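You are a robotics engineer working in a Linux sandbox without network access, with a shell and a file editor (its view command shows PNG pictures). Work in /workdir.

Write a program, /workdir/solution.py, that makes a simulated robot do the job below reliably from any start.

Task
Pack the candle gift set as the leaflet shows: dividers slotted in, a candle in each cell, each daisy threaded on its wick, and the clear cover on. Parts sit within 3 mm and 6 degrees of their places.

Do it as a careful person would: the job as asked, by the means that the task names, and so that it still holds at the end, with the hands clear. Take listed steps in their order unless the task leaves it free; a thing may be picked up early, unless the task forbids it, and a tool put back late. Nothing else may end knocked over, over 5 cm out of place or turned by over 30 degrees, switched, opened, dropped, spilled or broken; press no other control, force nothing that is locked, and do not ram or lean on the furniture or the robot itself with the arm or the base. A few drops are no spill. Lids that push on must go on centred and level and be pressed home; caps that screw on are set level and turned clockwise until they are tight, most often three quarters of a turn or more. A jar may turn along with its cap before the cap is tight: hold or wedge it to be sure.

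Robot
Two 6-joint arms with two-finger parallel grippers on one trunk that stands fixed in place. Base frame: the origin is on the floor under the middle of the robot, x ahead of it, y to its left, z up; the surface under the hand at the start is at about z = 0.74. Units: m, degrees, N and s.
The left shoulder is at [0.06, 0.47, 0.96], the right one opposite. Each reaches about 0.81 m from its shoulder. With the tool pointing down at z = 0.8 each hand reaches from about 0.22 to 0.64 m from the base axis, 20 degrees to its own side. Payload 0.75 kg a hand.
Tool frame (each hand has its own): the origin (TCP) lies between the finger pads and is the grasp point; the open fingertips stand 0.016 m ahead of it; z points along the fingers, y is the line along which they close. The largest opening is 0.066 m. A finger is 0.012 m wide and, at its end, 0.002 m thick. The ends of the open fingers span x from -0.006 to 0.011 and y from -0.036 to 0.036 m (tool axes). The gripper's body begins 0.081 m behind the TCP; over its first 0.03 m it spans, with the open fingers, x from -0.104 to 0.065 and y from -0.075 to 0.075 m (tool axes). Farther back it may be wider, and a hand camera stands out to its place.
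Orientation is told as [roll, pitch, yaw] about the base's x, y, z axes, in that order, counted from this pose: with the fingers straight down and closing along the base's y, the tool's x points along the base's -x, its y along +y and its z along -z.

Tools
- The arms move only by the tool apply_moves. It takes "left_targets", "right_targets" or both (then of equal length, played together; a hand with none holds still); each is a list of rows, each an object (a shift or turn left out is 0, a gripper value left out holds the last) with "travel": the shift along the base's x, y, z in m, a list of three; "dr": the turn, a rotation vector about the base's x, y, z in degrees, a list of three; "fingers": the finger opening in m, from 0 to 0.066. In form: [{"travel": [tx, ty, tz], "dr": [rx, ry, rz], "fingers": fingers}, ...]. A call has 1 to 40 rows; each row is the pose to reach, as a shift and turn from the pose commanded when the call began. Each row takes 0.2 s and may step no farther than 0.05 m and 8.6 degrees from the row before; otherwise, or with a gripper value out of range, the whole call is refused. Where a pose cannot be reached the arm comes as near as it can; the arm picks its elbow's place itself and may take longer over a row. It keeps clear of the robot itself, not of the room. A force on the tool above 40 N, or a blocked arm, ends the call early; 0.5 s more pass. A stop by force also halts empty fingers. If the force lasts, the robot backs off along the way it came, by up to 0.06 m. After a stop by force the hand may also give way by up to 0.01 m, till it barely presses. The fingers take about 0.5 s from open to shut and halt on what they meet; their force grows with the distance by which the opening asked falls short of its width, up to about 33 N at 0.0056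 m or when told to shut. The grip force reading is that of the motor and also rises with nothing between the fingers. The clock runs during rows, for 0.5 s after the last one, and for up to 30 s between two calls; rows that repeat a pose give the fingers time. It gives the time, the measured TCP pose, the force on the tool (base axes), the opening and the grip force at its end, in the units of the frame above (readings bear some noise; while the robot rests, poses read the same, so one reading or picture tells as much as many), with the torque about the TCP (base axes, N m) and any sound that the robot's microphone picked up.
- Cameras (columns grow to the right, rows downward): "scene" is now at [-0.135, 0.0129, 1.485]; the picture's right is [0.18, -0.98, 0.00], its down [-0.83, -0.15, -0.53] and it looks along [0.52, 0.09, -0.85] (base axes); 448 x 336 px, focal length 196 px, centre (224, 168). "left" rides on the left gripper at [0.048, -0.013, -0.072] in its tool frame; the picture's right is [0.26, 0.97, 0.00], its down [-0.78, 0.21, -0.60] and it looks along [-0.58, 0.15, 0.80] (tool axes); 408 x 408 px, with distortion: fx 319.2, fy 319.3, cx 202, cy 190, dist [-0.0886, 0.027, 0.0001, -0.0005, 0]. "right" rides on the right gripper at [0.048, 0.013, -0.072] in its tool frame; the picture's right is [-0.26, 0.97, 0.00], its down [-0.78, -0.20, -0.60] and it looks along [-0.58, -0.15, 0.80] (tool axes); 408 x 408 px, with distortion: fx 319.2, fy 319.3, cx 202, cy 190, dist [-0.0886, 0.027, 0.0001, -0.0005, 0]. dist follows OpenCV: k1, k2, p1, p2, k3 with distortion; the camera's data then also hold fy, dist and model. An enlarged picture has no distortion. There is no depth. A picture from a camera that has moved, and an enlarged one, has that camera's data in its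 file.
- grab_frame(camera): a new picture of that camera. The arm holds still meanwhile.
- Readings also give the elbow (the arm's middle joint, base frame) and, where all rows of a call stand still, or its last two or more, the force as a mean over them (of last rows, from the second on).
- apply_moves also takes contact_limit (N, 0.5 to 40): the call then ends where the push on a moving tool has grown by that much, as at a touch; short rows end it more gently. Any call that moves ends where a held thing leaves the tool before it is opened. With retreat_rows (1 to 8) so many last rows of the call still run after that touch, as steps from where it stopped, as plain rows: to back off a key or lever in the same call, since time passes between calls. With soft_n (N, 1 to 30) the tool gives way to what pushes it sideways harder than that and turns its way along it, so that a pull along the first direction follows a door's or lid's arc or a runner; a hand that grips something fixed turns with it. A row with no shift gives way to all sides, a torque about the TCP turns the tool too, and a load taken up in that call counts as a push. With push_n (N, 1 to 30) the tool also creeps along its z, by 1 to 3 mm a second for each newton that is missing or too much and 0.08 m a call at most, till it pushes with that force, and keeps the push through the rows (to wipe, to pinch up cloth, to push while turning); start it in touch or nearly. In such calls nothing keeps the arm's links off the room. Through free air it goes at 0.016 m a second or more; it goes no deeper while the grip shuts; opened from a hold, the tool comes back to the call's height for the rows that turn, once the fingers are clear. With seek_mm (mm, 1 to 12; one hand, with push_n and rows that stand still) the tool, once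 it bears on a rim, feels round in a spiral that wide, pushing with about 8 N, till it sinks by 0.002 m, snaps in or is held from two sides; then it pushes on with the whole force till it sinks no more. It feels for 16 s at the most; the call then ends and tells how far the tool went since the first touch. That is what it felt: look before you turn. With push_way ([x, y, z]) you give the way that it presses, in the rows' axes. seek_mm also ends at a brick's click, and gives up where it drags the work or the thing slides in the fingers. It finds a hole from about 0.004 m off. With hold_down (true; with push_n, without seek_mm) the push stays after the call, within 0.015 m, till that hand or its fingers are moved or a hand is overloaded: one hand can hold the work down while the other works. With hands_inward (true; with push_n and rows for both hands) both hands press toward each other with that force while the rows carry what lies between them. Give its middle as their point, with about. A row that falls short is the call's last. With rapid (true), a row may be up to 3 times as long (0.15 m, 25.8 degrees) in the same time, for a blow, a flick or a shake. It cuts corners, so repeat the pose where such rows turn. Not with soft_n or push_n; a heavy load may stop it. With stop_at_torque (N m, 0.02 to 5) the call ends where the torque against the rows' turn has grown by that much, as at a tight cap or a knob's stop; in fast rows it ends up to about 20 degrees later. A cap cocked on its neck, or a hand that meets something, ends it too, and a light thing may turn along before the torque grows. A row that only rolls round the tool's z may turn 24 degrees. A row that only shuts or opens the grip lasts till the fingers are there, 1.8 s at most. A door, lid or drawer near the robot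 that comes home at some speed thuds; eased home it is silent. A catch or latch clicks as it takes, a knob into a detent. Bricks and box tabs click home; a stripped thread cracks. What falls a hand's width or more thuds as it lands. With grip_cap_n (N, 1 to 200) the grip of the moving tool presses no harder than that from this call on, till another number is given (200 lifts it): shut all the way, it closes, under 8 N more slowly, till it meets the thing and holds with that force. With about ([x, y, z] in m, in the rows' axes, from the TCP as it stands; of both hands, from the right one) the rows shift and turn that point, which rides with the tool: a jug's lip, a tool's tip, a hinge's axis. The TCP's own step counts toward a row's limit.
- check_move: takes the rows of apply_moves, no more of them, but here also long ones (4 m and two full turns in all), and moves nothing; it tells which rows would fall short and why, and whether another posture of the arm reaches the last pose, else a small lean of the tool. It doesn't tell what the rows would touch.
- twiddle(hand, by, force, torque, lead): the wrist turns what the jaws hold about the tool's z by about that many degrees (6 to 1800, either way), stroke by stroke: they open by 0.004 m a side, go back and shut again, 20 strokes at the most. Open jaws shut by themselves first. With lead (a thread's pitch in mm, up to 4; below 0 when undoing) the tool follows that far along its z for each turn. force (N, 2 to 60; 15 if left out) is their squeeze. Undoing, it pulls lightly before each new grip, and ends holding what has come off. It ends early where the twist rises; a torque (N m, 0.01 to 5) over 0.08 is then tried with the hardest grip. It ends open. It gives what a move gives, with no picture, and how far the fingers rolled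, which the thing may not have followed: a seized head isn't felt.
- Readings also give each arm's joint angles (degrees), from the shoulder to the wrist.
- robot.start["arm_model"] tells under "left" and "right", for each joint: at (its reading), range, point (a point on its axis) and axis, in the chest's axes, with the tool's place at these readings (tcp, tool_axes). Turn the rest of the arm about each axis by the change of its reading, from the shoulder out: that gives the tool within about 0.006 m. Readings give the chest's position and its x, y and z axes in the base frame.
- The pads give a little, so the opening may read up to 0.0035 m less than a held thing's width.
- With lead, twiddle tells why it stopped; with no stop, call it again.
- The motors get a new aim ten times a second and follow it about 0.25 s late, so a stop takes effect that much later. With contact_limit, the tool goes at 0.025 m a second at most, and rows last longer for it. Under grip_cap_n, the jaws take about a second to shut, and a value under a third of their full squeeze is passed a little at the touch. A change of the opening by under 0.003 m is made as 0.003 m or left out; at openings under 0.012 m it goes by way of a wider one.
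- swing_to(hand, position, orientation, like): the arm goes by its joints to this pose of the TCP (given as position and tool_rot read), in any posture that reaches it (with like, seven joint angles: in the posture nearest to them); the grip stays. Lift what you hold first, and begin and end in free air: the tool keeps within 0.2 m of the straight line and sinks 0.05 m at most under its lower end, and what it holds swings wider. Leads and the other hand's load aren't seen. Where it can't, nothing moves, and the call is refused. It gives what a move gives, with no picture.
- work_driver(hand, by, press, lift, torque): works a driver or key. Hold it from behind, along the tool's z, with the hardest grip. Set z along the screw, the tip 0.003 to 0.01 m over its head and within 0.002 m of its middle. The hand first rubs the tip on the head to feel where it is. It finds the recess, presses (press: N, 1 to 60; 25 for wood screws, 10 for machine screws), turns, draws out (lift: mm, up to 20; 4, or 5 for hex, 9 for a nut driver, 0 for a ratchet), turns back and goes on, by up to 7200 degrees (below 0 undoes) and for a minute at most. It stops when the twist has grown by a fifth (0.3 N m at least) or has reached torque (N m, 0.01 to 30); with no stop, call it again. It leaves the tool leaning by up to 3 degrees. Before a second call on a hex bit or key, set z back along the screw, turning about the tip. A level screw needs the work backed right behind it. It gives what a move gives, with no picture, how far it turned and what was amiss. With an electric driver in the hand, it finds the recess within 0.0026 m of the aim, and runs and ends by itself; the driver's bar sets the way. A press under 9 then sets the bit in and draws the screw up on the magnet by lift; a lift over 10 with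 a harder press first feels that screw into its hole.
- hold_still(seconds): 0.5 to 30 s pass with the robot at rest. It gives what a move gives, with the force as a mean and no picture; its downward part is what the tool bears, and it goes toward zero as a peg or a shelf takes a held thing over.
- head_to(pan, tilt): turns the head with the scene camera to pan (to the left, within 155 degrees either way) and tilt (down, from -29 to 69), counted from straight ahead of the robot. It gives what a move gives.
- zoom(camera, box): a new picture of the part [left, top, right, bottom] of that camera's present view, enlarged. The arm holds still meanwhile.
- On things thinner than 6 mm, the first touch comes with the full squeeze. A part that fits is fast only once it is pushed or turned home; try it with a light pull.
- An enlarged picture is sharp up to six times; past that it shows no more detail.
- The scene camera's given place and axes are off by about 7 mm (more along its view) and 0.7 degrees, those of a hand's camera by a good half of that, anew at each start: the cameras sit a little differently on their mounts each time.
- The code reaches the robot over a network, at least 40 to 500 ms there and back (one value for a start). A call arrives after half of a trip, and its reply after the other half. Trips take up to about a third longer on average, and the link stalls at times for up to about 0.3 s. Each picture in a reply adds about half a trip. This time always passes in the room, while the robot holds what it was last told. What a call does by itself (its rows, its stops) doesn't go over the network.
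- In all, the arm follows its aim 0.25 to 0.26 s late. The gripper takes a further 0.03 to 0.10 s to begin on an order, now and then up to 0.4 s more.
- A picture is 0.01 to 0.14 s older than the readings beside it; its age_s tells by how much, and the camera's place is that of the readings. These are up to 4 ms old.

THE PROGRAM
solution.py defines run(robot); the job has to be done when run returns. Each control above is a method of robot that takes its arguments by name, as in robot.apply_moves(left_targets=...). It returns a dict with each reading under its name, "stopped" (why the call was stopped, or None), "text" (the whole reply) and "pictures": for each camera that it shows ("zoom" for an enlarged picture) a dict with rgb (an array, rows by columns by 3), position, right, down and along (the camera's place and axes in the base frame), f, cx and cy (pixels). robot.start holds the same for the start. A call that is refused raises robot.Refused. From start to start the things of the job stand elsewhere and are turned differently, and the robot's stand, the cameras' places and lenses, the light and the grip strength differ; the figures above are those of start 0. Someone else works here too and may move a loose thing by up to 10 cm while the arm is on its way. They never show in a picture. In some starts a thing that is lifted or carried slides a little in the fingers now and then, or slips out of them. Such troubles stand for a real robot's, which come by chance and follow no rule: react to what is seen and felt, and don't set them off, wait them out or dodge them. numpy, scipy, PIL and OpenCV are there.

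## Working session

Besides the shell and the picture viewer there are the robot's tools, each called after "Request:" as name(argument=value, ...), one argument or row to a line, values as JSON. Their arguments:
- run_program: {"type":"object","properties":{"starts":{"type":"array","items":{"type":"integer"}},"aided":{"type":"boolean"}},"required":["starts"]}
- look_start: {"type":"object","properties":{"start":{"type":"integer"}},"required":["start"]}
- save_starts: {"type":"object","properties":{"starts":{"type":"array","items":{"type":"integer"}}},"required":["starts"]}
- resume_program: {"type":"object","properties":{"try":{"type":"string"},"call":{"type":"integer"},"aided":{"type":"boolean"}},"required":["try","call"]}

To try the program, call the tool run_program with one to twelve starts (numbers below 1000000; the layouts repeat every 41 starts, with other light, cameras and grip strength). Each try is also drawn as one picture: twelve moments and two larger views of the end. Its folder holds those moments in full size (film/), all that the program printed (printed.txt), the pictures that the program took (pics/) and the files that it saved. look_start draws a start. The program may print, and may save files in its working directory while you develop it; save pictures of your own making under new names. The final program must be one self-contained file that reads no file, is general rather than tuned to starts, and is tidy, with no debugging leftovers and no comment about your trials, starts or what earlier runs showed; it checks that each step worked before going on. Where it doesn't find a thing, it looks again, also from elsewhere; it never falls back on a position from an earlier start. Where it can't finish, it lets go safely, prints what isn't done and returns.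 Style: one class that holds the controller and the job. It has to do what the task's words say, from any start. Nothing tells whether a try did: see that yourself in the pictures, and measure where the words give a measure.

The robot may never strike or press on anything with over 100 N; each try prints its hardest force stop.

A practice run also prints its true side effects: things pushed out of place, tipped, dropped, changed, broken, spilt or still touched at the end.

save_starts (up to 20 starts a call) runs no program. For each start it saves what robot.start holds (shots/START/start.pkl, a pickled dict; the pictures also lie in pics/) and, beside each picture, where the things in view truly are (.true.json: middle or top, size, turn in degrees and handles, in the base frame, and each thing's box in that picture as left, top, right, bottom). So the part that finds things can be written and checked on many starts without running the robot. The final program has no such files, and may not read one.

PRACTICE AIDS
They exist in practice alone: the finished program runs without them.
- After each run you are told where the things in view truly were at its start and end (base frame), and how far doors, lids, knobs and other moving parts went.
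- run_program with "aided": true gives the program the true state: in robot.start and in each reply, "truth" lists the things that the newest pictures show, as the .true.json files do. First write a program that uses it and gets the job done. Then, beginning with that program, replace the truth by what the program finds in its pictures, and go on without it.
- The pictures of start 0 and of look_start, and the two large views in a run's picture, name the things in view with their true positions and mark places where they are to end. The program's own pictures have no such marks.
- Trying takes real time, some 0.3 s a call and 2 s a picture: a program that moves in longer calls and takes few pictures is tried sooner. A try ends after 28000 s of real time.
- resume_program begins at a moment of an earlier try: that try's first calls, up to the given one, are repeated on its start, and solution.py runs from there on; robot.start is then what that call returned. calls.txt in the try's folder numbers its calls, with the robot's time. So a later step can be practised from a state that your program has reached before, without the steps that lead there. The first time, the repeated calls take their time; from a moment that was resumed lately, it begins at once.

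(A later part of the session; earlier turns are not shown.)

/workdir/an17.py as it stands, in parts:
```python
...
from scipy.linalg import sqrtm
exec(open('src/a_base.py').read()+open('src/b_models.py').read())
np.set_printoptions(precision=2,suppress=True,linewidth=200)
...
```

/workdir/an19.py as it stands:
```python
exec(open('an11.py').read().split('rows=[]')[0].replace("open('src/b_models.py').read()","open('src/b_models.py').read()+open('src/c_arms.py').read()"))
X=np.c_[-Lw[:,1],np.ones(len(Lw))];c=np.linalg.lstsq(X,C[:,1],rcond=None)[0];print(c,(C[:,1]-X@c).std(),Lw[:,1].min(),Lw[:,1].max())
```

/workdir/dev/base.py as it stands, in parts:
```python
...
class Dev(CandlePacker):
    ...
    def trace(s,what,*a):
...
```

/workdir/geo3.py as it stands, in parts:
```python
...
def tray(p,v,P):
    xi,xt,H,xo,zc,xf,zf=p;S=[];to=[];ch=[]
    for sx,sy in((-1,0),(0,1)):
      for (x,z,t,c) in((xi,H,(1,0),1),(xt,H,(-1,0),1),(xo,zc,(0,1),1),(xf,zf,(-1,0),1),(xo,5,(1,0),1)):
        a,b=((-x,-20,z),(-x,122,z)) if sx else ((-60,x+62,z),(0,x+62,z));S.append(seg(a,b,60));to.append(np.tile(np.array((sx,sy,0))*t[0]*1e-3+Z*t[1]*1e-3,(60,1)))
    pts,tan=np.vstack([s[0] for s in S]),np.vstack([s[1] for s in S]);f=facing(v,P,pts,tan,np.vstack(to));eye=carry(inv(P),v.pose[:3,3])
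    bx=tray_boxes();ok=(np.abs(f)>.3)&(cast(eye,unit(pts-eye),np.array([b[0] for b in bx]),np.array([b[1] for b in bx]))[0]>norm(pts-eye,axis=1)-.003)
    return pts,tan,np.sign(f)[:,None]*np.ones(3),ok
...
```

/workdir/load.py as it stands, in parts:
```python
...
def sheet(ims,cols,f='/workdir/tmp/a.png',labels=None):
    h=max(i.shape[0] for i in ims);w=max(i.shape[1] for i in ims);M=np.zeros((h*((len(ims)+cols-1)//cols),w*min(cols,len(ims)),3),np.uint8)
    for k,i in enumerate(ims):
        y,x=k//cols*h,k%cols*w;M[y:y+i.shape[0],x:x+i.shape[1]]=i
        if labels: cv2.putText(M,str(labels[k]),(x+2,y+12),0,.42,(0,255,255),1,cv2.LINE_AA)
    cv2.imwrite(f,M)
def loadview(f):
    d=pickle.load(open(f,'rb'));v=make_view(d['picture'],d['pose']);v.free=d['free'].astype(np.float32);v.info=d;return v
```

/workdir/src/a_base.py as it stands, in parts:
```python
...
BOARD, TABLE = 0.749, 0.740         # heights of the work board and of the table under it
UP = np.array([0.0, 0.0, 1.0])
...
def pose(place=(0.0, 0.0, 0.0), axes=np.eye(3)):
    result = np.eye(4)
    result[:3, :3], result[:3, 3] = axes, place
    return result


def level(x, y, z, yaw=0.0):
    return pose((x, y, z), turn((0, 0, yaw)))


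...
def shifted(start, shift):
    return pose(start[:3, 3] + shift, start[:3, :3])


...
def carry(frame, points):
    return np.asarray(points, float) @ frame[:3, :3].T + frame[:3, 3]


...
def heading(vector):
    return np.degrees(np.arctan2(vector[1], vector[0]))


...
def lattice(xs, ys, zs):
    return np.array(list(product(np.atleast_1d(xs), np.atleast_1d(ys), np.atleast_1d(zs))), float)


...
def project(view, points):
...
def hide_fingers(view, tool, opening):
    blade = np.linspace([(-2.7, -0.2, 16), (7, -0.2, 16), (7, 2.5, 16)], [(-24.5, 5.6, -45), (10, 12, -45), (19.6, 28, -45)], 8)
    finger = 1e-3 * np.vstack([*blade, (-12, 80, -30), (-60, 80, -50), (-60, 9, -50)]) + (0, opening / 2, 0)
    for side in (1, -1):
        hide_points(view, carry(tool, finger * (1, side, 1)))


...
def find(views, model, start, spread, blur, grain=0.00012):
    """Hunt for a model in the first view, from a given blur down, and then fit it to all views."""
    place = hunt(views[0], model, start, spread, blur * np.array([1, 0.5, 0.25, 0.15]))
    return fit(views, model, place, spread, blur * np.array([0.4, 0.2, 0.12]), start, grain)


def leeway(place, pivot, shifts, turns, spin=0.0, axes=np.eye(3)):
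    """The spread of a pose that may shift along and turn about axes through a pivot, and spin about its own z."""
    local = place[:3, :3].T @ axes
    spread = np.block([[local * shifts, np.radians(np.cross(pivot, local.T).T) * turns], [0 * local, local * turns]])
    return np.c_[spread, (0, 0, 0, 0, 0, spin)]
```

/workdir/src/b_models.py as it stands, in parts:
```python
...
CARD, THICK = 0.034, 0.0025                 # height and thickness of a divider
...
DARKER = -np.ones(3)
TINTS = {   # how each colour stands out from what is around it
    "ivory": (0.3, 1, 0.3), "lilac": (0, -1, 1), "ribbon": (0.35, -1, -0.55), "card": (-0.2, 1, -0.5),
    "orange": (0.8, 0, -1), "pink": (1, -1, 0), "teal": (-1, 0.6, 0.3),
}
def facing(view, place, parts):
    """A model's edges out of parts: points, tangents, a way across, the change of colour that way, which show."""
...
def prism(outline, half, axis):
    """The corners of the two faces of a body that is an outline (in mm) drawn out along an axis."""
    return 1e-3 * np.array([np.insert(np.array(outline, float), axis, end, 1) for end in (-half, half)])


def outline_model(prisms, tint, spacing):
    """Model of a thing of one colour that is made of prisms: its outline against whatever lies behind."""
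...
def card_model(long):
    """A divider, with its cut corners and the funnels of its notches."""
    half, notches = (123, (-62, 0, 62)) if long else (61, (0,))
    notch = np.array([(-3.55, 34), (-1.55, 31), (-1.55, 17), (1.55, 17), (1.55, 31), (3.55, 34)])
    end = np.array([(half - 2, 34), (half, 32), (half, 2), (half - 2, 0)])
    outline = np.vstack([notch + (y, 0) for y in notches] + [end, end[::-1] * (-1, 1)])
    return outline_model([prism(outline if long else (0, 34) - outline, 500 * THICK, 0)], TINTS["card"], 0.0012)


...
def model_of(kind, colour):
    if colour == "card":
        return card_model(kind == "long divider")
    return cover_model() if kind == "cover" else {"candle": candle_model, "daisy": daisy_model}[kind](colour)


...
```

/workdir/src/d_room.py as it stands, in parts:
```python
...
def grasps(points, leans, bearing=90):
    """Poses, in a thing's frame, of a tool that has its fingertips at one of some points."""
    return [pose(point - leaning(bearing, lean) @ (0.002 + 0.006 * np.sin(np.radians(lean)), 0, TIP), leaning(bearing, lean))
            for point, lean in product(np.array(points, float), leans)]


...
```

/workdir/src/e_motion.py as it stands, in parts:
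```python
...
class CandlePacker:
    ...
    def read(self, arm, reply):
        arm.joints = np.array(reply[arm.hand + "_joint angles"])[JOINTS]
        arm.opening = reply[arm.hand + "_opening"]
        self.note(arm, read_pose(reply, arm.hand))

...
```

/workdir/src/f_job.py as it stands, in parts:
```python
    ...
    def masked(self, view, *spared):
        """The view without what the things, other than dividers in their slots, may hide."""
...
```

```bash
cd /workdir && cat src/f_job.py dev/base.py dev/t26.py build.py load.py show.py tmp/s10.py
```

```text
    # ------------------------------------------------------------------------ finding things by hand

    def masked(self, view, *spared):
        """The view without what the things, other than dividers in their slots, may hide."""
        view = Bag(**{**vars(view), "free": view.free.copy()})
        slotted = [goal.thing for goal in self.goals[:4]]
        for thing in self.things:
            if not any(thing is other for other in slotted + list(spared)):
                hide_points(view, carry(thing.pose, KINDS[thing.kind].cloud))
        return view

    def locate(self, view, thing, doubt):
        """Find a resting thing within about `doubt` of where it was thought to be."""
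        kind = KINDS[thing.kind]
        tilt = 5 if tilt_of(thing.pose) > 10 else 2 if thing.kind == "cover" else 0.2
        spread = leeway(thing.pose, kind.middle, (doubt, doubt, 0.0003 * max(tilt, 4)), (tilt, tilt, 300 * doubt + tilt),
                        20 * (thing.kind == "candle"))
        found = find([view], model_of(thing.kind, thing.colour), thing.pose, spread, min(doubt, 0.004))
        self.trace("locate", view, model_of(thing.kind, thing.colour), thing.pose, found)
        if found.share > 0.45:
            thing.pose = found.pose
        return found.share > 0.45

    def locate_held(self, arm, view):
        """Find how the held thing sits in the fingers."""
        thing = arm.held
        start, pivot = arm.tool @ thing.in_hand, carry(inv(thing.in_hand), (0.002, 0, 0.01))
        spread = leeway(start, pivot, (0.0015, 0.0003, 0.0015), (0.3, 2, 0.3), 10 * (thing.kind == "candle"), arm.tool[:3, :3])
        found = find([view], model_of(thing.kind, thing.colour), start, spread, 0.002)
        self.trace("held", view, model_of(thing.kind, thing.colour), start, found)
        if found.share > 0.4:
            thing.pose, thing.in_hand = found.pose, inv(arm.tool) @ found.pose
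        return found.share > 0.4

    def locate_tray(self, view, doubt=0.002):
        model = tray_model(tuple(k for k in range(4) if self.goals[k].thing))
        pivot = carry(inv(self.tray), view.pose[:3, 3] + 0.12 * view.pose[:3, 2])
        spread = leeway(self.tray, pivot, (doubt, doubt, 0.001), (0.2, 0.2, 300 * doubt))
        view = self.masked(view)
        found = find([view], model, self.tray, spread, max(doubt, 0.003))
        self.trace("tray", view, model, self.tray, found)
        if found.share > 0.4:
            self.set_tray(found.pose)
        return found.share > 0.4

    def set_tray(self, tray):
        for goal in self.goals:
            if goal.thing:
                goal.thing.pose = tray @ inv(self.tray) @ goal.thing.pose
        self.tray = tray

    # ------------------------------------------------------------------------ picking and placing

    def place_of(self, goal):
        if goal.base:
            return stepped(goal.base.thing.pose, (0, 0, WAX, 0, 0, 0))
        return self.tray @ goal.place

    def plan(self, arm, thing, start, end, rise):
        """The best grasp by which an arm takes a thing from one pose to another."""
        kind, points, plans = KINDS[thing.kind], self.obstacles(thing), []
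        for grasp in kind.grasps:
            lifted = 0.007 * (thing.kind == "daisy") * UP
            put = best_pose(arm, [twisted(shifted(end, lifted), spin) @ grasp for spin in kind.spins], kind.widths[1], points, rise)
            pick = put and best_pose(arm, [twisted(start, spin) @ grasp for spin in kind.spins], kind.opening, points, 0.045)
            if pick:
                plans.append(Bag(arm=arm, thing=thing, pick=pick.tool, put=put.tool, end=end,
                                 merit=pick.merit + put.merit - 4e-5 * (180 - tilt_of(grasp))))
        return max(plans, key=lambda plan: plan.merit, default=None)

    def pick(self, plan):
        """Look at a thing from just short of the grasp, take it and lift it."""
        arm, thing, kind = plan.arm, plan.thing, KINDS[plan.thing.kind]
        self.park(self.right if arm is self.left else self.left)
        before = thing.pose
        if not (self.travel(arm, raised(arm, stepped(plan.pick, (0, 0, -0.05, 0, 0, 0)), 0), WIDE)
                and self.locate(self.look(arm, carry(thing.pose, kind.middle), kind.radius), thing, 0.005)):
            return False
        now = untwisted(thing.pose, before) if len(kind.spins) > 2 else thing.pose
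        tool = now @ inv(before) @ plan.pick
        if not self.straight(arm, tool, 0.012, kind.opening):
            return False
        self.trace("at grasp", arm, tool)
        self.grip(arm, 0, grip_cap_n=kind.force)
        self.trace("gripped", arm, tool)
        if not kind.widths[0] < arm.opening < kind.widths[1]:
            return False
        thing.in_hand, arm.held = inv(arm.tool) @ thing.pose, thing
        thing.in_hand[1, 3] -= carry(thing.in_hand, carry(inv(thing.pose), tool[:3, 3]))[1]
        tool = shifted(arm.tool, 0.03 * UP)
        through = self.straight(arm, tool)
        self.trace("lifted", arm, tool)
        return through

    def release(self, arm):
        thing, kind = arm.held, KINDS[arm.held.kind]
        thing.pose, arm.held = arm.tool @ thing.in_hand, None
        self.grip(arm, min(arm.opening + 0.01, WIDE))
        self.straight(arm, shifted(arm.tool, 0.02 * UP))
        self.straight(arm, raised(arm, stepped(arm.tool, (0, 0, -0.03, 0, 0, 0)), 0), fingers=WIDE)

    def deliver(self, plan, goal):
        """Bring the held thing over its place, line it up by sight and lower it home."""
        arm, thing, kind = plan.arm, plan.thing, KINDS[plan.thing.kind]

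        def tool_at(place, height):
            held = arm.tool @ thing.in_hand
            spins = [untwisted(place, held)] if len(kind.spins) > 2 else [twisted(place, spin) for spin in kind.spins]
            return shifted(max(spins, key=lambda end: np.trace(end[:3, :3].T @ held[:3, :3])), height * UP) @ inv(thing.in_hand)

        hover = shifted(plan.put, kind.hover * UP)
        if goal and goal.base:
            hover = shifted(plan.put, plan.end[:3, 3] - carry(plan.put, (0.018, 0, 0.068)))
        if not self.travel(arm, hover):
            return False
        self.trace("hover", arm, hover)
        view = self.look(arm)
        self.locate_held(arm, view)
        if goal and goal.base:
            hide_points(view, carry(thing.pose, kind.cloud))
            self.locate(view, goal.base.thing, 0.002)
        elif goal:
            self.locate_tray(view)
        place = self.place_of(goal) if goal else plan.end
        gate = tool_at(place, kind.gate if goal else 0.004)
        if not self.approach(arm, gate, thing.in_hand[:3, 3], kind.tolerance if goal else 0.003):
            return False
        self.trace("gate", arm, gate)
        self.look(arm)
        above = (arm.tool @ thing.in_hand - place)[2, 3]
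        self.sink(arm, above + (-0.005 if goal and goal.base else 0.003))
        self.trace("sunk", arm, tool_at(place, 0))
        self.look(arm)
        self.release(arm)
        if goal and goal.base:
            thing.pose = place
        view = self.look(arm)
        self.locate(view, thing, 0.002)
        if goal:
            goal.thing = thing
            self.locate_tray(view)
        return True

    def relay_spots(self, thing, arms):
        """Free places on the board that the arms reach, the best first."""
        spots = carry(self.board, lattice(np.arange(-0.195, 0.07, 0.015), np.arange(-0.375, 0.38, 0.015), 0))
        points = self.obstacles(thing)
        room = norm(spots[:, None, :2] - points[:, :2], axis=2).min(1)
        far = np.max([norm(spots - arm.shoulder, axis=1) for arm in arms], axis=0)
        near = np.min([norm(spots - arm.shoulder, axis=1) for arm in arms], axis=0)
        merit = np.minimum(room, 0.045) - 0.3 * np.maximum(far - 0.6, 0) - 0.3 * np.maximum(0.5 - near, 0) - 0.01 * far
        outside = (np.abs(carry(inv(self.tray), spots)[:, :2]) > (0.09, 0.15)).any(1)
        return [pose(spots[k]) for k in np.argsort(-merit) if room[k] > 0.025 and outside[k]]

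    def fill(self, goal):
        """Bring a thing of the right kind and colour to a goal, by way of a free spot if need be."""
        used = [other.thing for other in self.goals]
        things = [thing for thing in self.things if (thing.kind, thing.colour) == (goal.kind, goal.colour)
                  and not any(thing is other for other in used)]
        things.sort(key=lambda thing: (tilt_of(thing.pose) > 10, norm(thing.pose[:3, 3] - self.place_of(goal)[:3, 3])))
        end, rise = self.place_of(goal), KINDS[goal.kind].hover
        for thing in things:
            plans = [plan for arm in self.arms if (plan := self.plan(arm, thing, thing.pose, end, rise))]
            if plans:
                plan = max(plans, key=lambda plan: plan.merit)
                return self.pick(plan) and self.deliver(plan, goal)
            fetcher = min(self.arms, key=lambda arm: norm(thing.pose[:3, 3] - arm.shoulder))
            for spot in self.relay_spots(thing, (fetcher, self.left))[:30:3]:
                first = self.plan(self.left, thing, spot, end, rise) and self.plan(fetcher, thing, thing.pose, spot, rise)
                if first:
                    return self.pick(first) and self.deliver(first, None) and self.fill(goal)
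        return False
import pickle,time
np.set_printoptions(precision=2,suppress=True,linewidth=220)
MM=np.array([1e3,1e3,1e3,1,1,1])
STATE=None
class Spy:
    def __init__(s,robot):
        s.r=robot;s.start=robot.start;s.Refused=robot.Refused;s.calls=0;s.last=None;s.pic=None;s.truth=robot.start.get('truth');s.t=0
    def __getattr__(s,name):
        f=getattr(s.r,name)
        def call(**k):
            r=f(**k);s.calls+=1;s.last=r;s.t=r.get('time_s',s.t)
            if r.get('pictures'): s.pic=list(r['pictures'].values())[-1]
            if r.get('truth'): s.truth=r['truth']
            if r.get('stopped'): print('   STOP call',s.calls,r['stopped'],flush=True)
            return r
        return call
class Dev(CandlePacker):
    n=0;tag=''
    def __init__(s,robot):
        if STATE:
            import zlib,base64
            s.__dict__.update(pickle.loads(zlib.decompress(base64.b64decode(STATE))));s.robot=Spy(robot);s.robot.calls=s.__dict__.get('call',0)
        else: super().__init__(Spy(robot))
    def checkpoint(s):
        s.call=s.robot.calls
        for v in [s.head]+[a.lens for a in s.arms]: v.rgb=v.tone=None
        pickle.dump({k:v for k,v in s.__dict__.items() if k!='robot'},open(f'state{s.call:04d}.pk','wb'))
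    def keep(s,view,arm=None):
        d=dict(picture=s.robot.pic,pose=view.pose,free=view.free.astype(bool),truth=s.robot.truth,call=s.robot.calls,board=s.board,tray=s.tray,tag=s.tag)
        if arm: d.update(tool=arm.tool,joints=arm.joints,opening=arm.opening,mount=arm.mount,hand=arm.hand)
        view.name=f'{s.n:03d}';pickle.dump(d,open(f'v{s.n:03d}_{arm.hand if arm else "scene"}{s.tag}.pkl','wb'));s.n+=1;return view
    def look(s,arm,*a,**k): return s.keep(super().look(arm,*a,**k),arm)
    def overlook(s,*a,**k): return s.keep(super().overlook(*a,**k))
    def trace(s,what,*a):
        if what=='study':
            arm,view,model,found,sightings=a
            if VERBOSE>1: print(view.name,arm.hand,step_between(s.board,found.pose)*MM,'share %.2f'%found.share,found.count,np.array([x.strain for x in sightings]).round(),flush=True)
        elif what=='miss': print('     miss',a[0]*1e3,a[1],flush=True)
        elif isinstance(a[0],Bag) and hasattr(a[0],'hand'):
            arm,tool=a;w=arm.hand+'_';l=s.robot.last
            print(f'  c{s.robot.calls} t{s.robot.t:.0f} {arm.hand} {what}',(arm.tool-tool)[:3,3]*1e3,tool[:3,:3]@step_between(tool,arm.tool)[3:],'lean %.0f'%(180-tilt_of(tool)),'open %.1f'%(arm.opening*1e3),l.get(w+'grip_force'),l.get(w+'wrist_force'),flush=True)
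        elif isinstance(a[0],Bag) and hasattr(a[0],'rgb'):
            view,model,start,found=a
            print(f'  v{view.name} {what} %.2f'%found.share,found.count,(found.pose-start)[:3,3]*1e3,start[:3,:3]@step_between(start,found.pose)[3:],flush=True)
            s.m=getattr(s,'m',0)+1;cv2.imwrite(f'f{s.m:03d}_v{view.name}_{what}.jpg',draw(view,model,found.pose),[cv2.IMWRITE_JPEG_QUALITY,92])
        else: print(' ',what,*a,flush=True)
VERBOSE=1
def draw(v,model,T):
    im=(v.rgb*(0.7+0.3*v.free[...,None])).astype(np.uint8)
    p,px,n,ch=usable_edges(v,model,T)
    if len(p):
        off=edge_offsets(v,px,n,ch,max(2,0.0004/pixel_size(v,T[:3,3])))
        for a,o in zip(px,off): cv2.circle(im,(int(a[0]*16),int(a[1]*16)),12,(0,255,0) if abs(o)<max(.7,.00024/pixel_size(v,T[:3,3])) else (255,0,0),-1,cv2.LINE_AA,4)
    return np.ascontiguousarray((im[::-1,::-1] if len(im)==408 else im)[...,::-1])
KIND=lambda n:'candle' if 'candle' in n else 'daisy' if 'daisy' in n else 'cover' if 'cover' in n else n
def patch(s):
    s.robot.calls=46;s.goals=list_goals();s.n=24
    for t in s.things:
        if 'divider' in t.kind: t.colour='card';t.pose=level(*t.pose[:3,3])
        if t.truth['tilt']>60:
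            R=turn((0,0,t.truth['yaw']))@turn((80,0,0));t.pose=pose(carry(t.pose,(0,0,.0345))-R[:,2]*.0345,R)
    s.things.append(Bag(kind='cover',colour='ribbon',pose=level(0.544,0.538,.747,-104.7)))
def run(robot):
    s=Dev(robot);patch(s)
    for g in s.goals[:2]:
        print(g.kind,g.colour,s.fill(g),s.robot.t);s.checkpoint()
import sys,glob,pickle,zlib,base64
# build.py [dev files...] [state.pk] -> solution.py
text=''.join(open(f).read() for f in sorted(glob.glob('/workdir/src/*.py')))
for f in sys.argv[1:]:
    if f.endswith('.pk'):
        d=pickle.load(open(f,'rb'))
        for v in [d['head']]+[a.lens for a in d['arms']]: v.rgb=v.tone=None
        text+='\nSTATE=%r\n'%base64.b64encode(zlib.compress(pickle.dumps(d)))
    else: text+='\n\n'+open(f).read()
open('/workdir/solution.py','w').write(text)
compile(text,'solution.py','exec'); print(len(text.splitlines()),'lines')
import glob,pickle,sys,time,json
exec(''.join(open(f).read() for f in sorted(glob.glob('/workdir/src/*.py'))))
np.set_printoptions(precision=2,suppress=True,linewidth=220)
MM=np.array([1e3,1e3,1e3,1,1,1])
def draw(v,model,T,sc=1,flip=True):
    im=cv2.resize(v.rgb,None,fx=sc,fy=sc,interpolation=cv2.INTER_CUBIC)
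    im=(im*(0.6+0.4*cv2.resize(v.free,None,fx=sc,fy=sc)[...,None])).astype(np.uint8)
    if model is not None:
      p,px,n,ch=usable_edges(v,model,T)
      if len(p):
        off=edge_offsets(v,px,n,ch,max(2,0.0004/pixel_size(v,T[:3,3])))
        for a,o in zip(px,off):
            a=(a+.5)*sc-.5;cv2.circle(im,(int(a[0]*16),int(a[1]*16)),12,(0,255,0) if abs(o)<max(.7,.00024/pixel_size(v,T[:3,3])) else (255,0,0),-1,cv2.LINE_AA,4)
    return np.ascontiguousarray((im[::-1,::-1] if flip and v.pose[2,1]>0 else im)[...,::-1])
def sheet(ims,cols,f='/workdir/tmp/a.png',labels=None):
    h=max(i.shape[0] for i in ims);w=max(i.shape[1] for i in ims);M=np.zeros((h*((len(ims)+cols-1)//cols),w*min(cols,len(ims)),3),np.uint8)
    for k,i in enumerate(ims):
        y,x=k//cols*h,k%cols*w;M[y:y+i.shape[0],x:x+i.shape[1]]=i
        if labels: cv2.putText(M,str(labels[k]),(x+2,y+12),0,.42,(0,255,255),1,cv2.LINE_AA)
    cv2.imwrite(f,M)
def loadview(f):
    d=pickle.load(open(f,'rb'));v=make_view(d['picture'],d['pose']);v.free=d['free'].astype(np.float32);v.info=d;return v
import sys,glob,cv2,numpy as np,pickle,re
# show.py run [patterns...]  (fNNN overlays or vNNN raw views)
run=glob.glob(f'/workdir/runs/{sys.argv[1]}*')[0];ims=[];lab=[];cols=4;sz=None
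for p in sys.argv[2:]:
    if p.startswith('cols='): cols=int(p[5:]);continue
    if p.startswith('size='): sz=int(p[5:]);continue
    for f in sorted(glob.glob(f'{run}/{p}*')):
        if f.endswith('.pkl'):
            im=np.asarray(pickle.load(open(f,'rb'))['picture']['rgb'])[...,::-1];im=im[::-1,::-1] if len(im)==408 else im
        else: im=cv2.imread(f)
        if sz: im=cv2.resize(im,None,fx=sz/im.shape[1],fy=sz/im.shape[1],interpolation=cv2.INTER_AREA if sz<im.shape[1] else cv2.INTER_CUBIC)
        ims.append(im);lab.append(f.split('/')[-1][:-4])
h=max(i.shape[0] for i in ims);w=max(i.shape[1] for i in ims);M=np.zeros((h*((len(ims)+cols-1)//cols),w*min(cols,len(ims)),3),np.uint8)
for k,i in enumerate(ims):
    y,x=k//cols*h,k%cols*w;M[y:y+i.shape[0],x:x+i.shape[1]]=i;cv2.putText(M,lab[k],(x+2,y+12),0,.42,(0,255,255),1,cv2.LINE_AA)
cv2.imwrite('/workdir/tmp/a.png',M)
exec(open('/workdir/load.py').read())
ims=[];lab=[]
def lv(k):
    v=loadview(glob.glob(f'runs/026_start3/v0{k}*')[0]);v.free[:]=1;hide_fingers(v,v.info['tool'],v.info['opening']);return v
for k,kind,y0 in((25,'long divider',.022),(26,'long divider',.022),(30,'short divider',-.03)):
  for blur,sg in((.002,.002),(.001,.003)):
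    v=lv(k);T=v.info['tool'];out=[]
    G=grasps([(0,y0,.022)],[0])[0];P0=shifted(T@inv(G),.002*UP)
    for d in(-6,-3,0,3,6,9):
        P=stepped(P0,(0,d*1e-3,0,0,0,0));pivot=carry(inv(P)@T,(.002,0,.01));m=model_of(kind,'card')
        r=find([v],m,P,leeway(P,pivot,(sg,.0002,.001),(.3,1,.3),0,T[:3,:3]),blur);out.append('%.1f/%.1f/%.1f(%.2f)'%(*(step_between(P0,r.pose)*MM)[1:4],r.share))
        if d==3: ims.append(draw(v,m,r.pose,1.4))
    print(k,blur,*out)
sheet(ims,3)
```

```bash
cd /workdir && python3 tmp/s10.py && ls runs/026_start3 runs
```

```text
25 0.002 -6.0/0.2/-0.1(0.58) -2.1/0.3/0.0(0.70) -1.7/0.1/-0.1(0.76) 0.1/0.4/0.5(0.74) 4.9/0.0/-1.0(0.75) 9.2/0.2/-0.9(0.75)
25 0.001 -6.5/0.1/-0.6(0.59) -1.6/0.3/0.2(0.75) -1.4/0.4/0.6(0.78) 0.1/0.4/0.4(0.68) 0.2/0.4/0.6(0.70) 9.0/0.1/-0.7(0.76)
26 0.002 -7.4/0.2/-0.3(0.59) -1.1/0.5/0.6(0.81) -0.1/0.3/0.7(0.75) -0.1/0.1/0.6(0.75) 7.4/0.5/-0.0(0.71) 9.2/0.1/-0.8(0.71)
26 0.001 -7.5/0.2/-0.3(0.60) -1.1/0.5/0.7(0.80) -0.2/0.3/0.6(0.75) -0.2/0.1/0.5(0.73) 4.6/0.1/-0.1(0.73) 9.0/0.0/-0.9(0.74)
30 0.002 0.2/0.6/-0.2(0.81) 0.2/0.5/-0.2(0.81) 0.2/0.4/-0.2(0.80) 0.2/0.3/-0.3(0.80) 0.2/0.2/-0.3(0.79) 0.2/0.1/-0.3(0.79)
30 0.001 0.2/0.5/-0.2(0.81) 0.2/0.4/-0.3(0.81) 0.2/0.4/-0.2(0.80) 0.2/0.3/-0.2(0.81) 0.2/0.3/-0.3(0.80) 0.2/0.2/-0.3(0.80)
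runs:
002_start1
003_start0
004_start0
005_start1
005_start10
005_start11
005_start12
005_start2
005_start3
005_start4
005_start5
005_start6
005_start7
005_start8
005_start9
006_start3
007_start3
008_start10
008_start3
009_start4
010_start4
011_start4
011_start5
012_start4
013_start4
014_start4
015_start0
016_start1
016_start6
017_start4
018_start4
019_start3
020_start3
021_start3
022_start3
023_start3
024_start3
025_start0
025_start13
025_start14
025_start15
025_start16
025_start17
025_start18
025_start19
026_start3

runs/026_start3:
calls.txt
f001_v024_locate.jpg
f002_v025_held.jpg
f003_v025_tray.jpg
f004_v028_locate.jpg
f005_v028_tray.jpg
f006_v029_locate.jpg
f007_v030_held.jpg
f008_v030_tray.jpg
f009_v033_locate.jpg
f010_v033_tray.jpg
film
film.png
pics
printed.txt
solution.py
state0065.pk
state0080.pk
v024_left.pkl
v025_left.pkl
v026_left.pkl
v027_left.pkl
v028_left.pkl
v029_left.pkl
v030_left.pkl
v031_left.pkl
v032_left.pkl
v033_left.pkl
```

View /workdir/tmp/a.png

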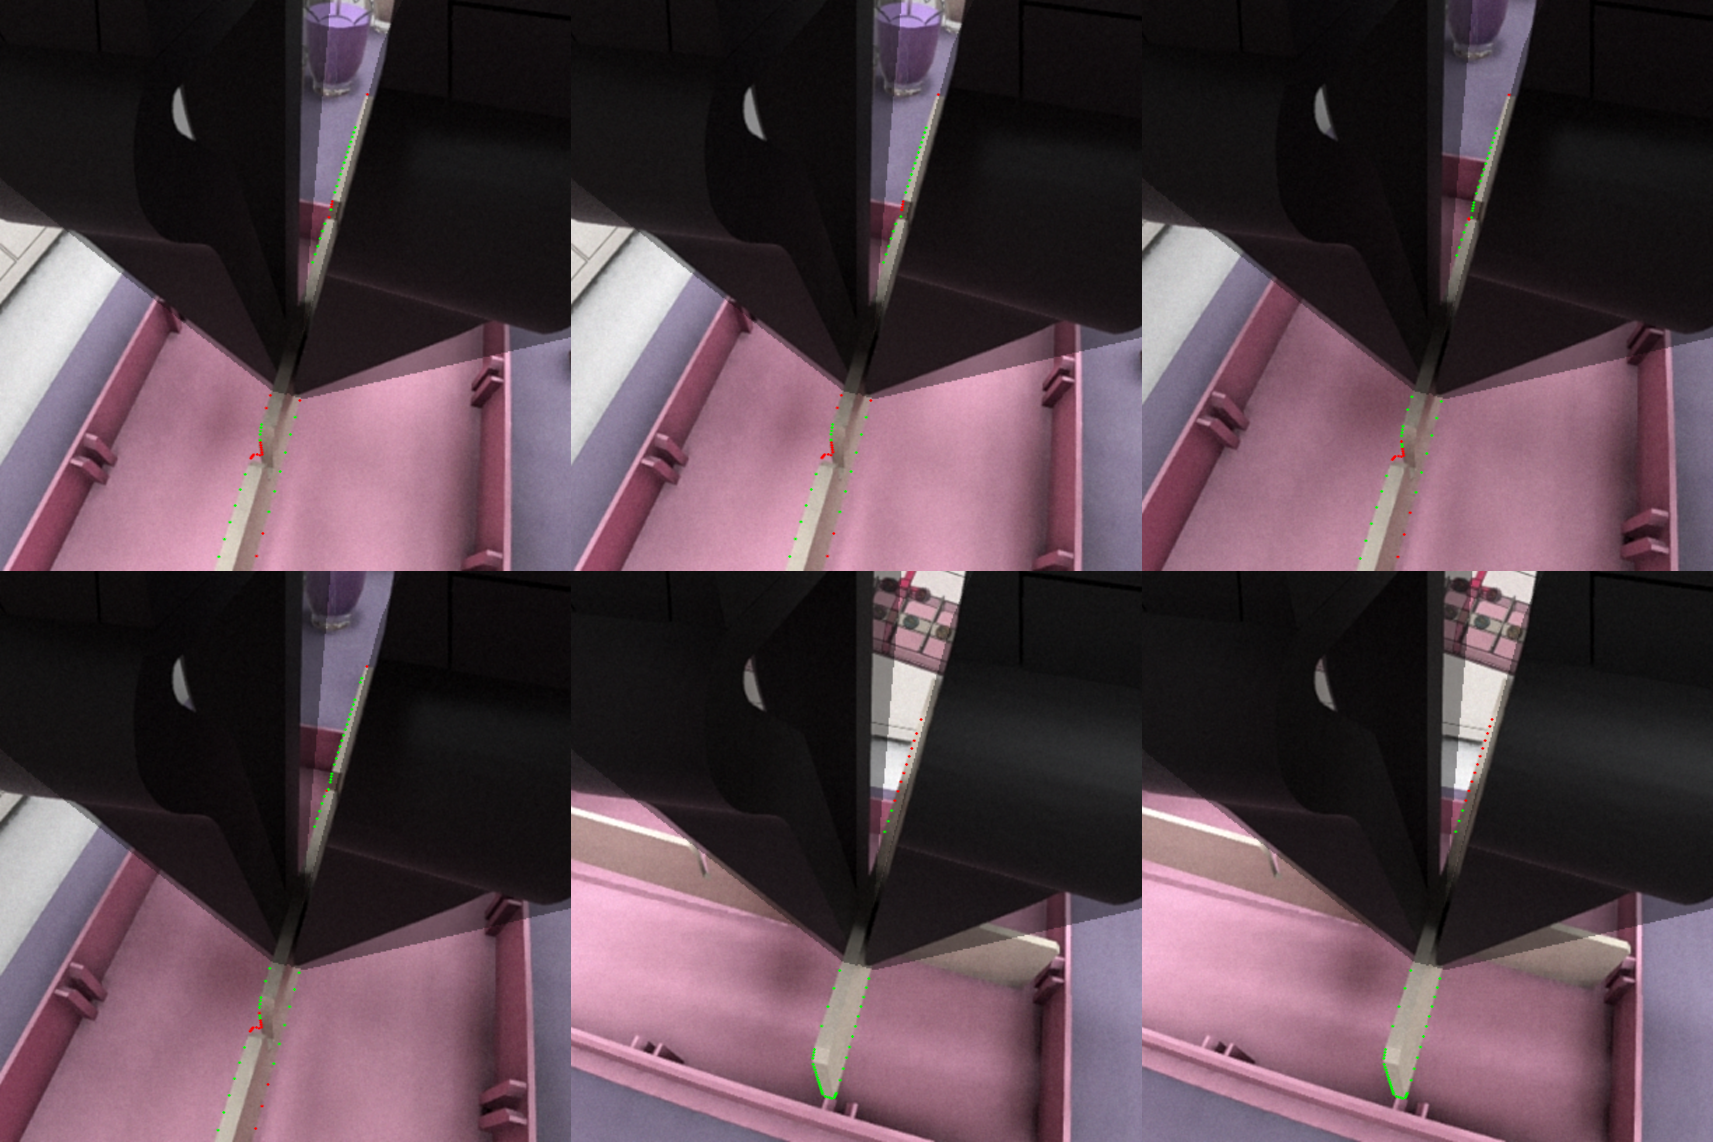

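```bash
cd /workdir && python3 - <<'E'
import re
p='src/b_models.py';s=open(p).read()
s=s.replace('''    return outline_model([prism(outline if long else (0, 34) - outline, 500 * THICK, 0)], TINTS["card"], 0.0012)
''','''    body = outline_model([prism(outline if long else (0, 34) - outline, 500 * THICK, 0)], TINTS["card"], 0.0012)
    lips = [(lattice(np.linspace(-0.0006, 0.0006, 8), 1e-3 * (y + 3.55 * k), CARD), (1, 0, 0), (0, -k, 0), DARKER, long)
            for y in notches for k in (1, -1)]
    return lambda view, place: tuple(map(np.vstack, zip(body(view, place), facing(view, place, lips))))
''')
open(p,'w').write(s)
p='src/a_base.py';s=open(p).read()
s=s.replace("(-60, 80, -50), (-60, 9, -50)","(-60, 80, -50), (-60, 12, -50)")
open(p,'w').write(s)
E
python3 tmp/s10.py
```

```text
25 0.002 -0.9/0.6/0.6(0.60) -0.7/0.4/0.7(0.61) -0.6/0.2/0.8(0.59) -0.5/0.0/1.0(0.60) -0.4/-0.1/1.0(0.59) 0.5/-0.4/0.0(0.59)
25 0.001 -0.8/0.4/0.7(0.60) -0.7/0.3/0.8(0.62) -0.6/0.2/0.8(0.60) -0.6/0.2/0.9(0.59) -0.6/0.1/0.9(0.60) -0.5/0.1/0.9(0.60)
26 0.002 -0.9/0.3/1.1(0.70) -0.7/0.3/0.9(0.66) -0.6/0.2/0.8(0.66) -0.4/-0.0/1.0(0.65) -0.3/-0.1/1.1(0.66) 5.9/-0.3/-1.2(0.59)
26 0.001 -0.7/0.4/0.7(0.68) -0.6/0.3/0.8(0.65) -0.6/0.2/0.8(0.65) -0.5/0.1/0.9(0.65) -0.5/0.1/0.9(0.67) -0.4/0.0/1.0(0.65)
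30 0.002 0.1/0.6/-0.2(0.80) 0.2/0.5/-0.2(0.80) 0.2/0.4/-0.2(0.79) 0.2/0.3/-0.3(0.79) 0.2/0.2/-0.3(0.77) 0.2/0.1/-0.3(0.77)
30 0.001 0.2/0.4/-0.2(0.80) 0.2/0.4/-0.2(0.80) 0.2/0.4/-0.2(0.79) 0.2/0.4/-0.3(0.80) 0.2/0.3/-0.3(0.80) 0.2/0.2/-0.3(0.80)
```

View /workdir/tmp/a.png

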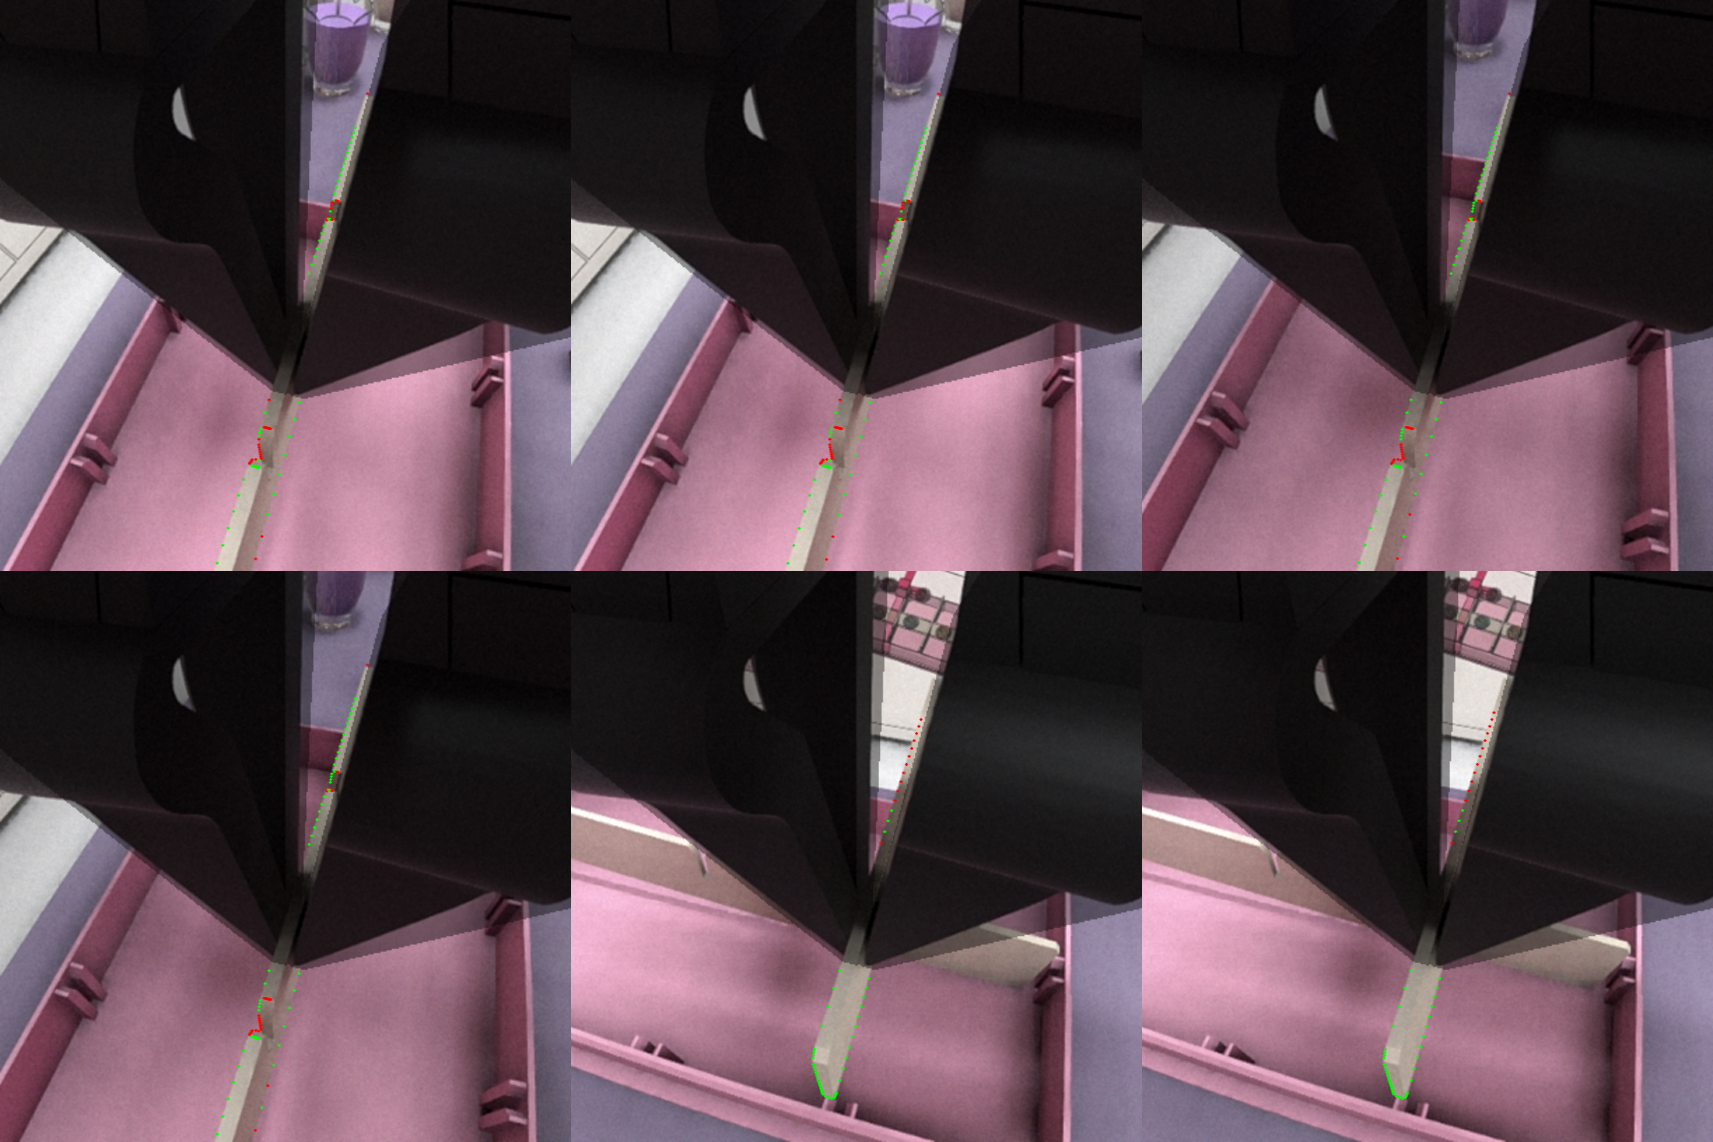

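```bash
cd /workdir && cat > tmp/s11.py <<'E'
exec(open('/workdir/load.py').read())
ims=[];lab=[]
def lv(k):
    v=loadview(glob.glob(f'runs/026_start3/v0{k}*')[0]);v.free[:]=1;hide_fingers(v,v.info['tool'],v.info['opening']);return v
for k in (25,26):
    v=lv(k);T=v.info['tool'];G=grasps([(0,.022,.022)],[0])[0];P0=shifted(T@inv(G),.002*UP);m=model_of('long divider','card')
    pivot=carry(inv(P0)@T,(.002,0,.01))
    r=find([v],m,P0,leeway(P0,pivot,(.003,.0002,.001),(.3,1,.3),0,T[:3,:3]),.001)
    for y in (0,.062):
        c=project(v,carry(r.pose,(0,y,.028))).round().astype(int);h=35 if y==0 else 22;sc=420/(2*h)
        im=cv2.resize(v.rgb[c[1]-h:c[1]+h,c[0]-h:c[0]+h],None,fx=sc,fy=sc,interpolation=cv2.INTER_CUBIC)[...,::-1].copy()
        im=np.clip(im*1.3,0,255).astype(np.uint8)
        ims.append(im[::-1,::-1].copy())
        notch=np.array([(-8,34),(-3.55, 34), (-1.55, 31), (-1.55, 17), (1.55, 17), (1.55, 31), (3.55, 34),(8,34)])+(y*1e3,0)
        for f,col in zip(prism(notch,1.25,0),((0,255,0),(255,255,0))):
            p=(project(v,carry(r.pose,f))-(c-h)+.5)*sc-.5
            cv2.polylines(im,[(p*16).astype(np.int32)],False,col,1,cv2.LINE_AA,4)
        ims.append(im[::-1,::-1].copy())
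sheet(ims,4)
E
python3 tmp/s11.py
```

```text
(no output)
```

View /workdir/tmp/a.png

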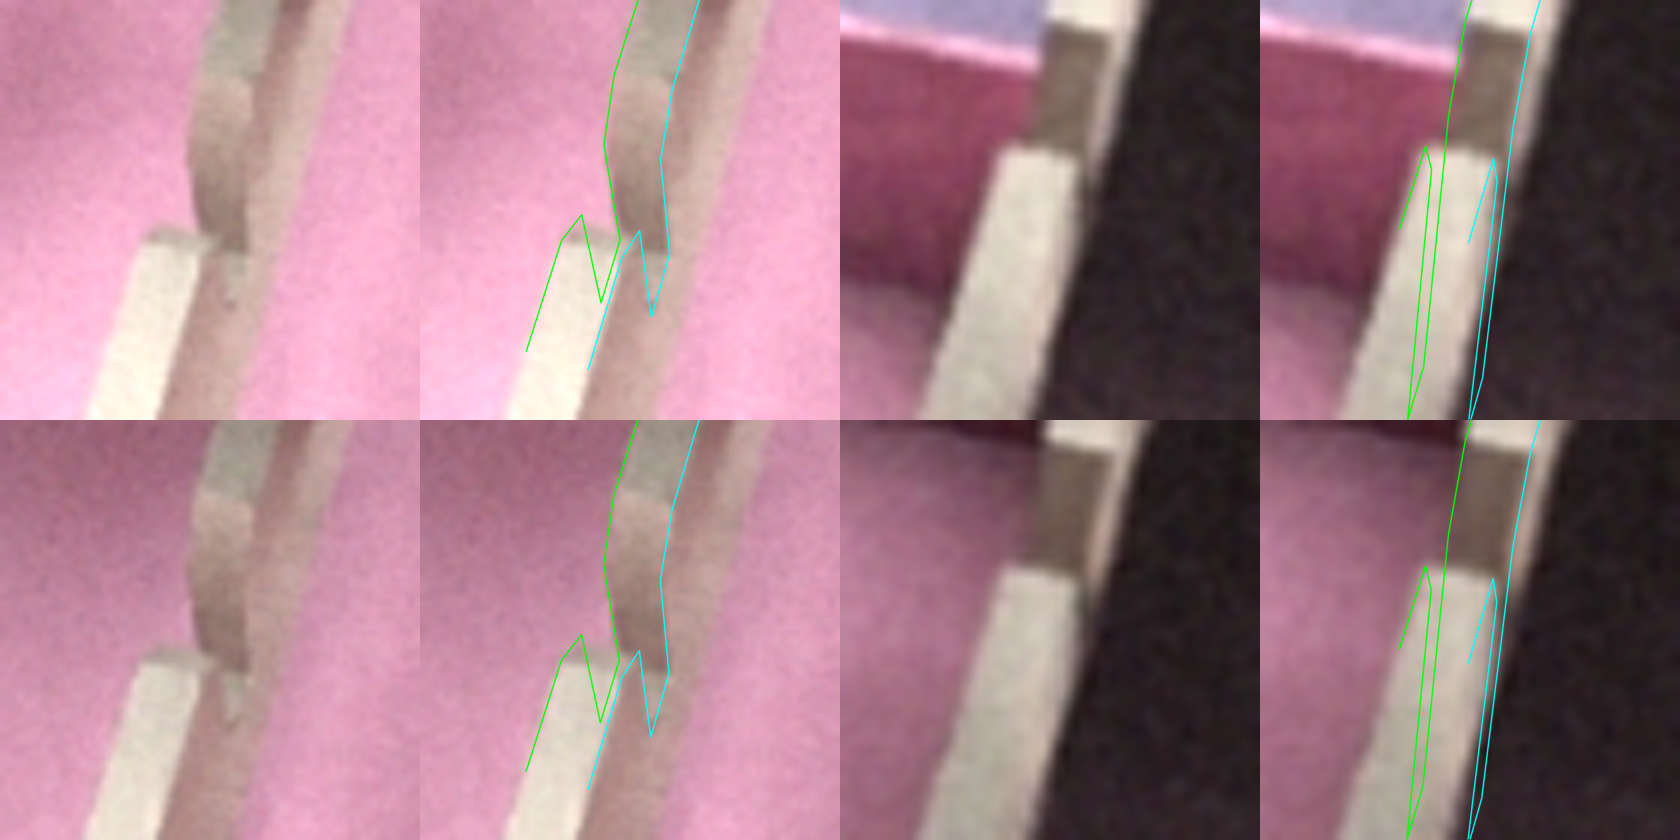

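```bash
cd /workdir && python3 - <<'E'
p='src/b_models.py';s=open(p).read()
s=s.replace("(-1.55, 31), (-1.55, 17), (1.55, 17), (1.55, 31)","(-1.55, 29), (-1.55, 17), (1.55, 17), (1.55, 29)")
open(p,'w').write(s)
p='src/f_job.py';s=open(p).read()
s=s.replace("(doubt, doubt, 0.0003 * max(tilt, 4))","(doubt, doubt, 0.0003 * max(tilt, 2.7))")
s=s.replace("(0.0015, 0.0003, 0.0015), (0.3, 2, 0.3)","(0.002, 0.0003, 0.0012), (0.3, 1.5, 0.3)")
s=s.replace('''        pivot = carry(inv(self.tray), view.pose[:3, 3] + 0.12 * view.pose[:3, 2])
        spread = leeway(self.tray, pivot, (doubt, doubt, 0.001), (0.2, 0.2, 300 * doubt))
        view = self.masked(view)
        found = find([view], model, self.tray, spread, max(doubt, 0.003))
        self.trace("tray", view, model, self.tray, found)
''','''        start = level(*self.tray[:2, 3], BOARD, heading(self.tray[:, 0]))
        pivot = carry(inv(start), view.pose[:3, 3] + 0.12 * view.pose[:3, 2])
        view = self.masked(view)
        found = find([view], model, start, leeway(start, pivot, (doubt, doubt, 0.0008), (0.2, 0.2, 300 * doubt)), max(doubt, 0.003))
        self.trace("tray", view, model, start, found)
''')
open(p,'w').write(s)
E
python3 tmp/s10.py; sed -i 's/goals\[:2\]/goals[:4]/' dev/t26.py; python3 build.py dev/base.py dev/t26.py runs/019_start3/state.pk
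```

```text
25 0.002 -0.8/0.1/1.2(0.65) -0.7/0.2/1.0(0.56) -0.7/0.3/0.8(0.60) -0.6/0.1/0.9(0.62) -0.5/0.0/1.0(0.62) 0.5/-0.4/0.0(0.54)
25 0.001 -0.8/0.5/0.6(0.63) -0.8/0.4/0.7(0.64) -0.7/0.3/0.8(0.62) -0.6/0.1/0.9(0.62) -0.6/0.2/0.9(0.62) -0.6/0.1/1.1(0.59)
26 0.002 -0.8/0.5/0.6(0.67) -0.6/0.3/0.8(0.70) -0.5/0.2/0.9(0.68) -0.4/0.0/1.0(0.70) -0.3/-0.1/1.1(0.69) 1.0/-0.6/-0.4(0.61)
26 0.001 -0.6/0.3/0.8(0.67) -0.6/0.2/0.8(0.68) -0.5/0.2/0.9(0.68) -0.5/0.1/0.9(0.70) -0.4/0.0/1.0(0.71) -0.4/0.0/1.0(0.70)
30 0.002 0.1/0.6/-0.2(0.80) 0.2/0.5/-0.2(0.80) 0.2/0.4/-0.2(0.79) 0.2/0.3/-0.3(0.79) 0.2/0.2/-0.3(0.77) 0.2/0.1/-0.3(0.77)
30 0.001 0.2/0.4/-0.2(0.80) 0.2/0.4/-0.2(0.80) 0.2/0.4/-0.2(0.79) 0.2/0.4/-0.3(0.80) 0.2/0.3/-0.3(0.80) 0.2/0.2/-0.3(0.80)
1260 lines
```

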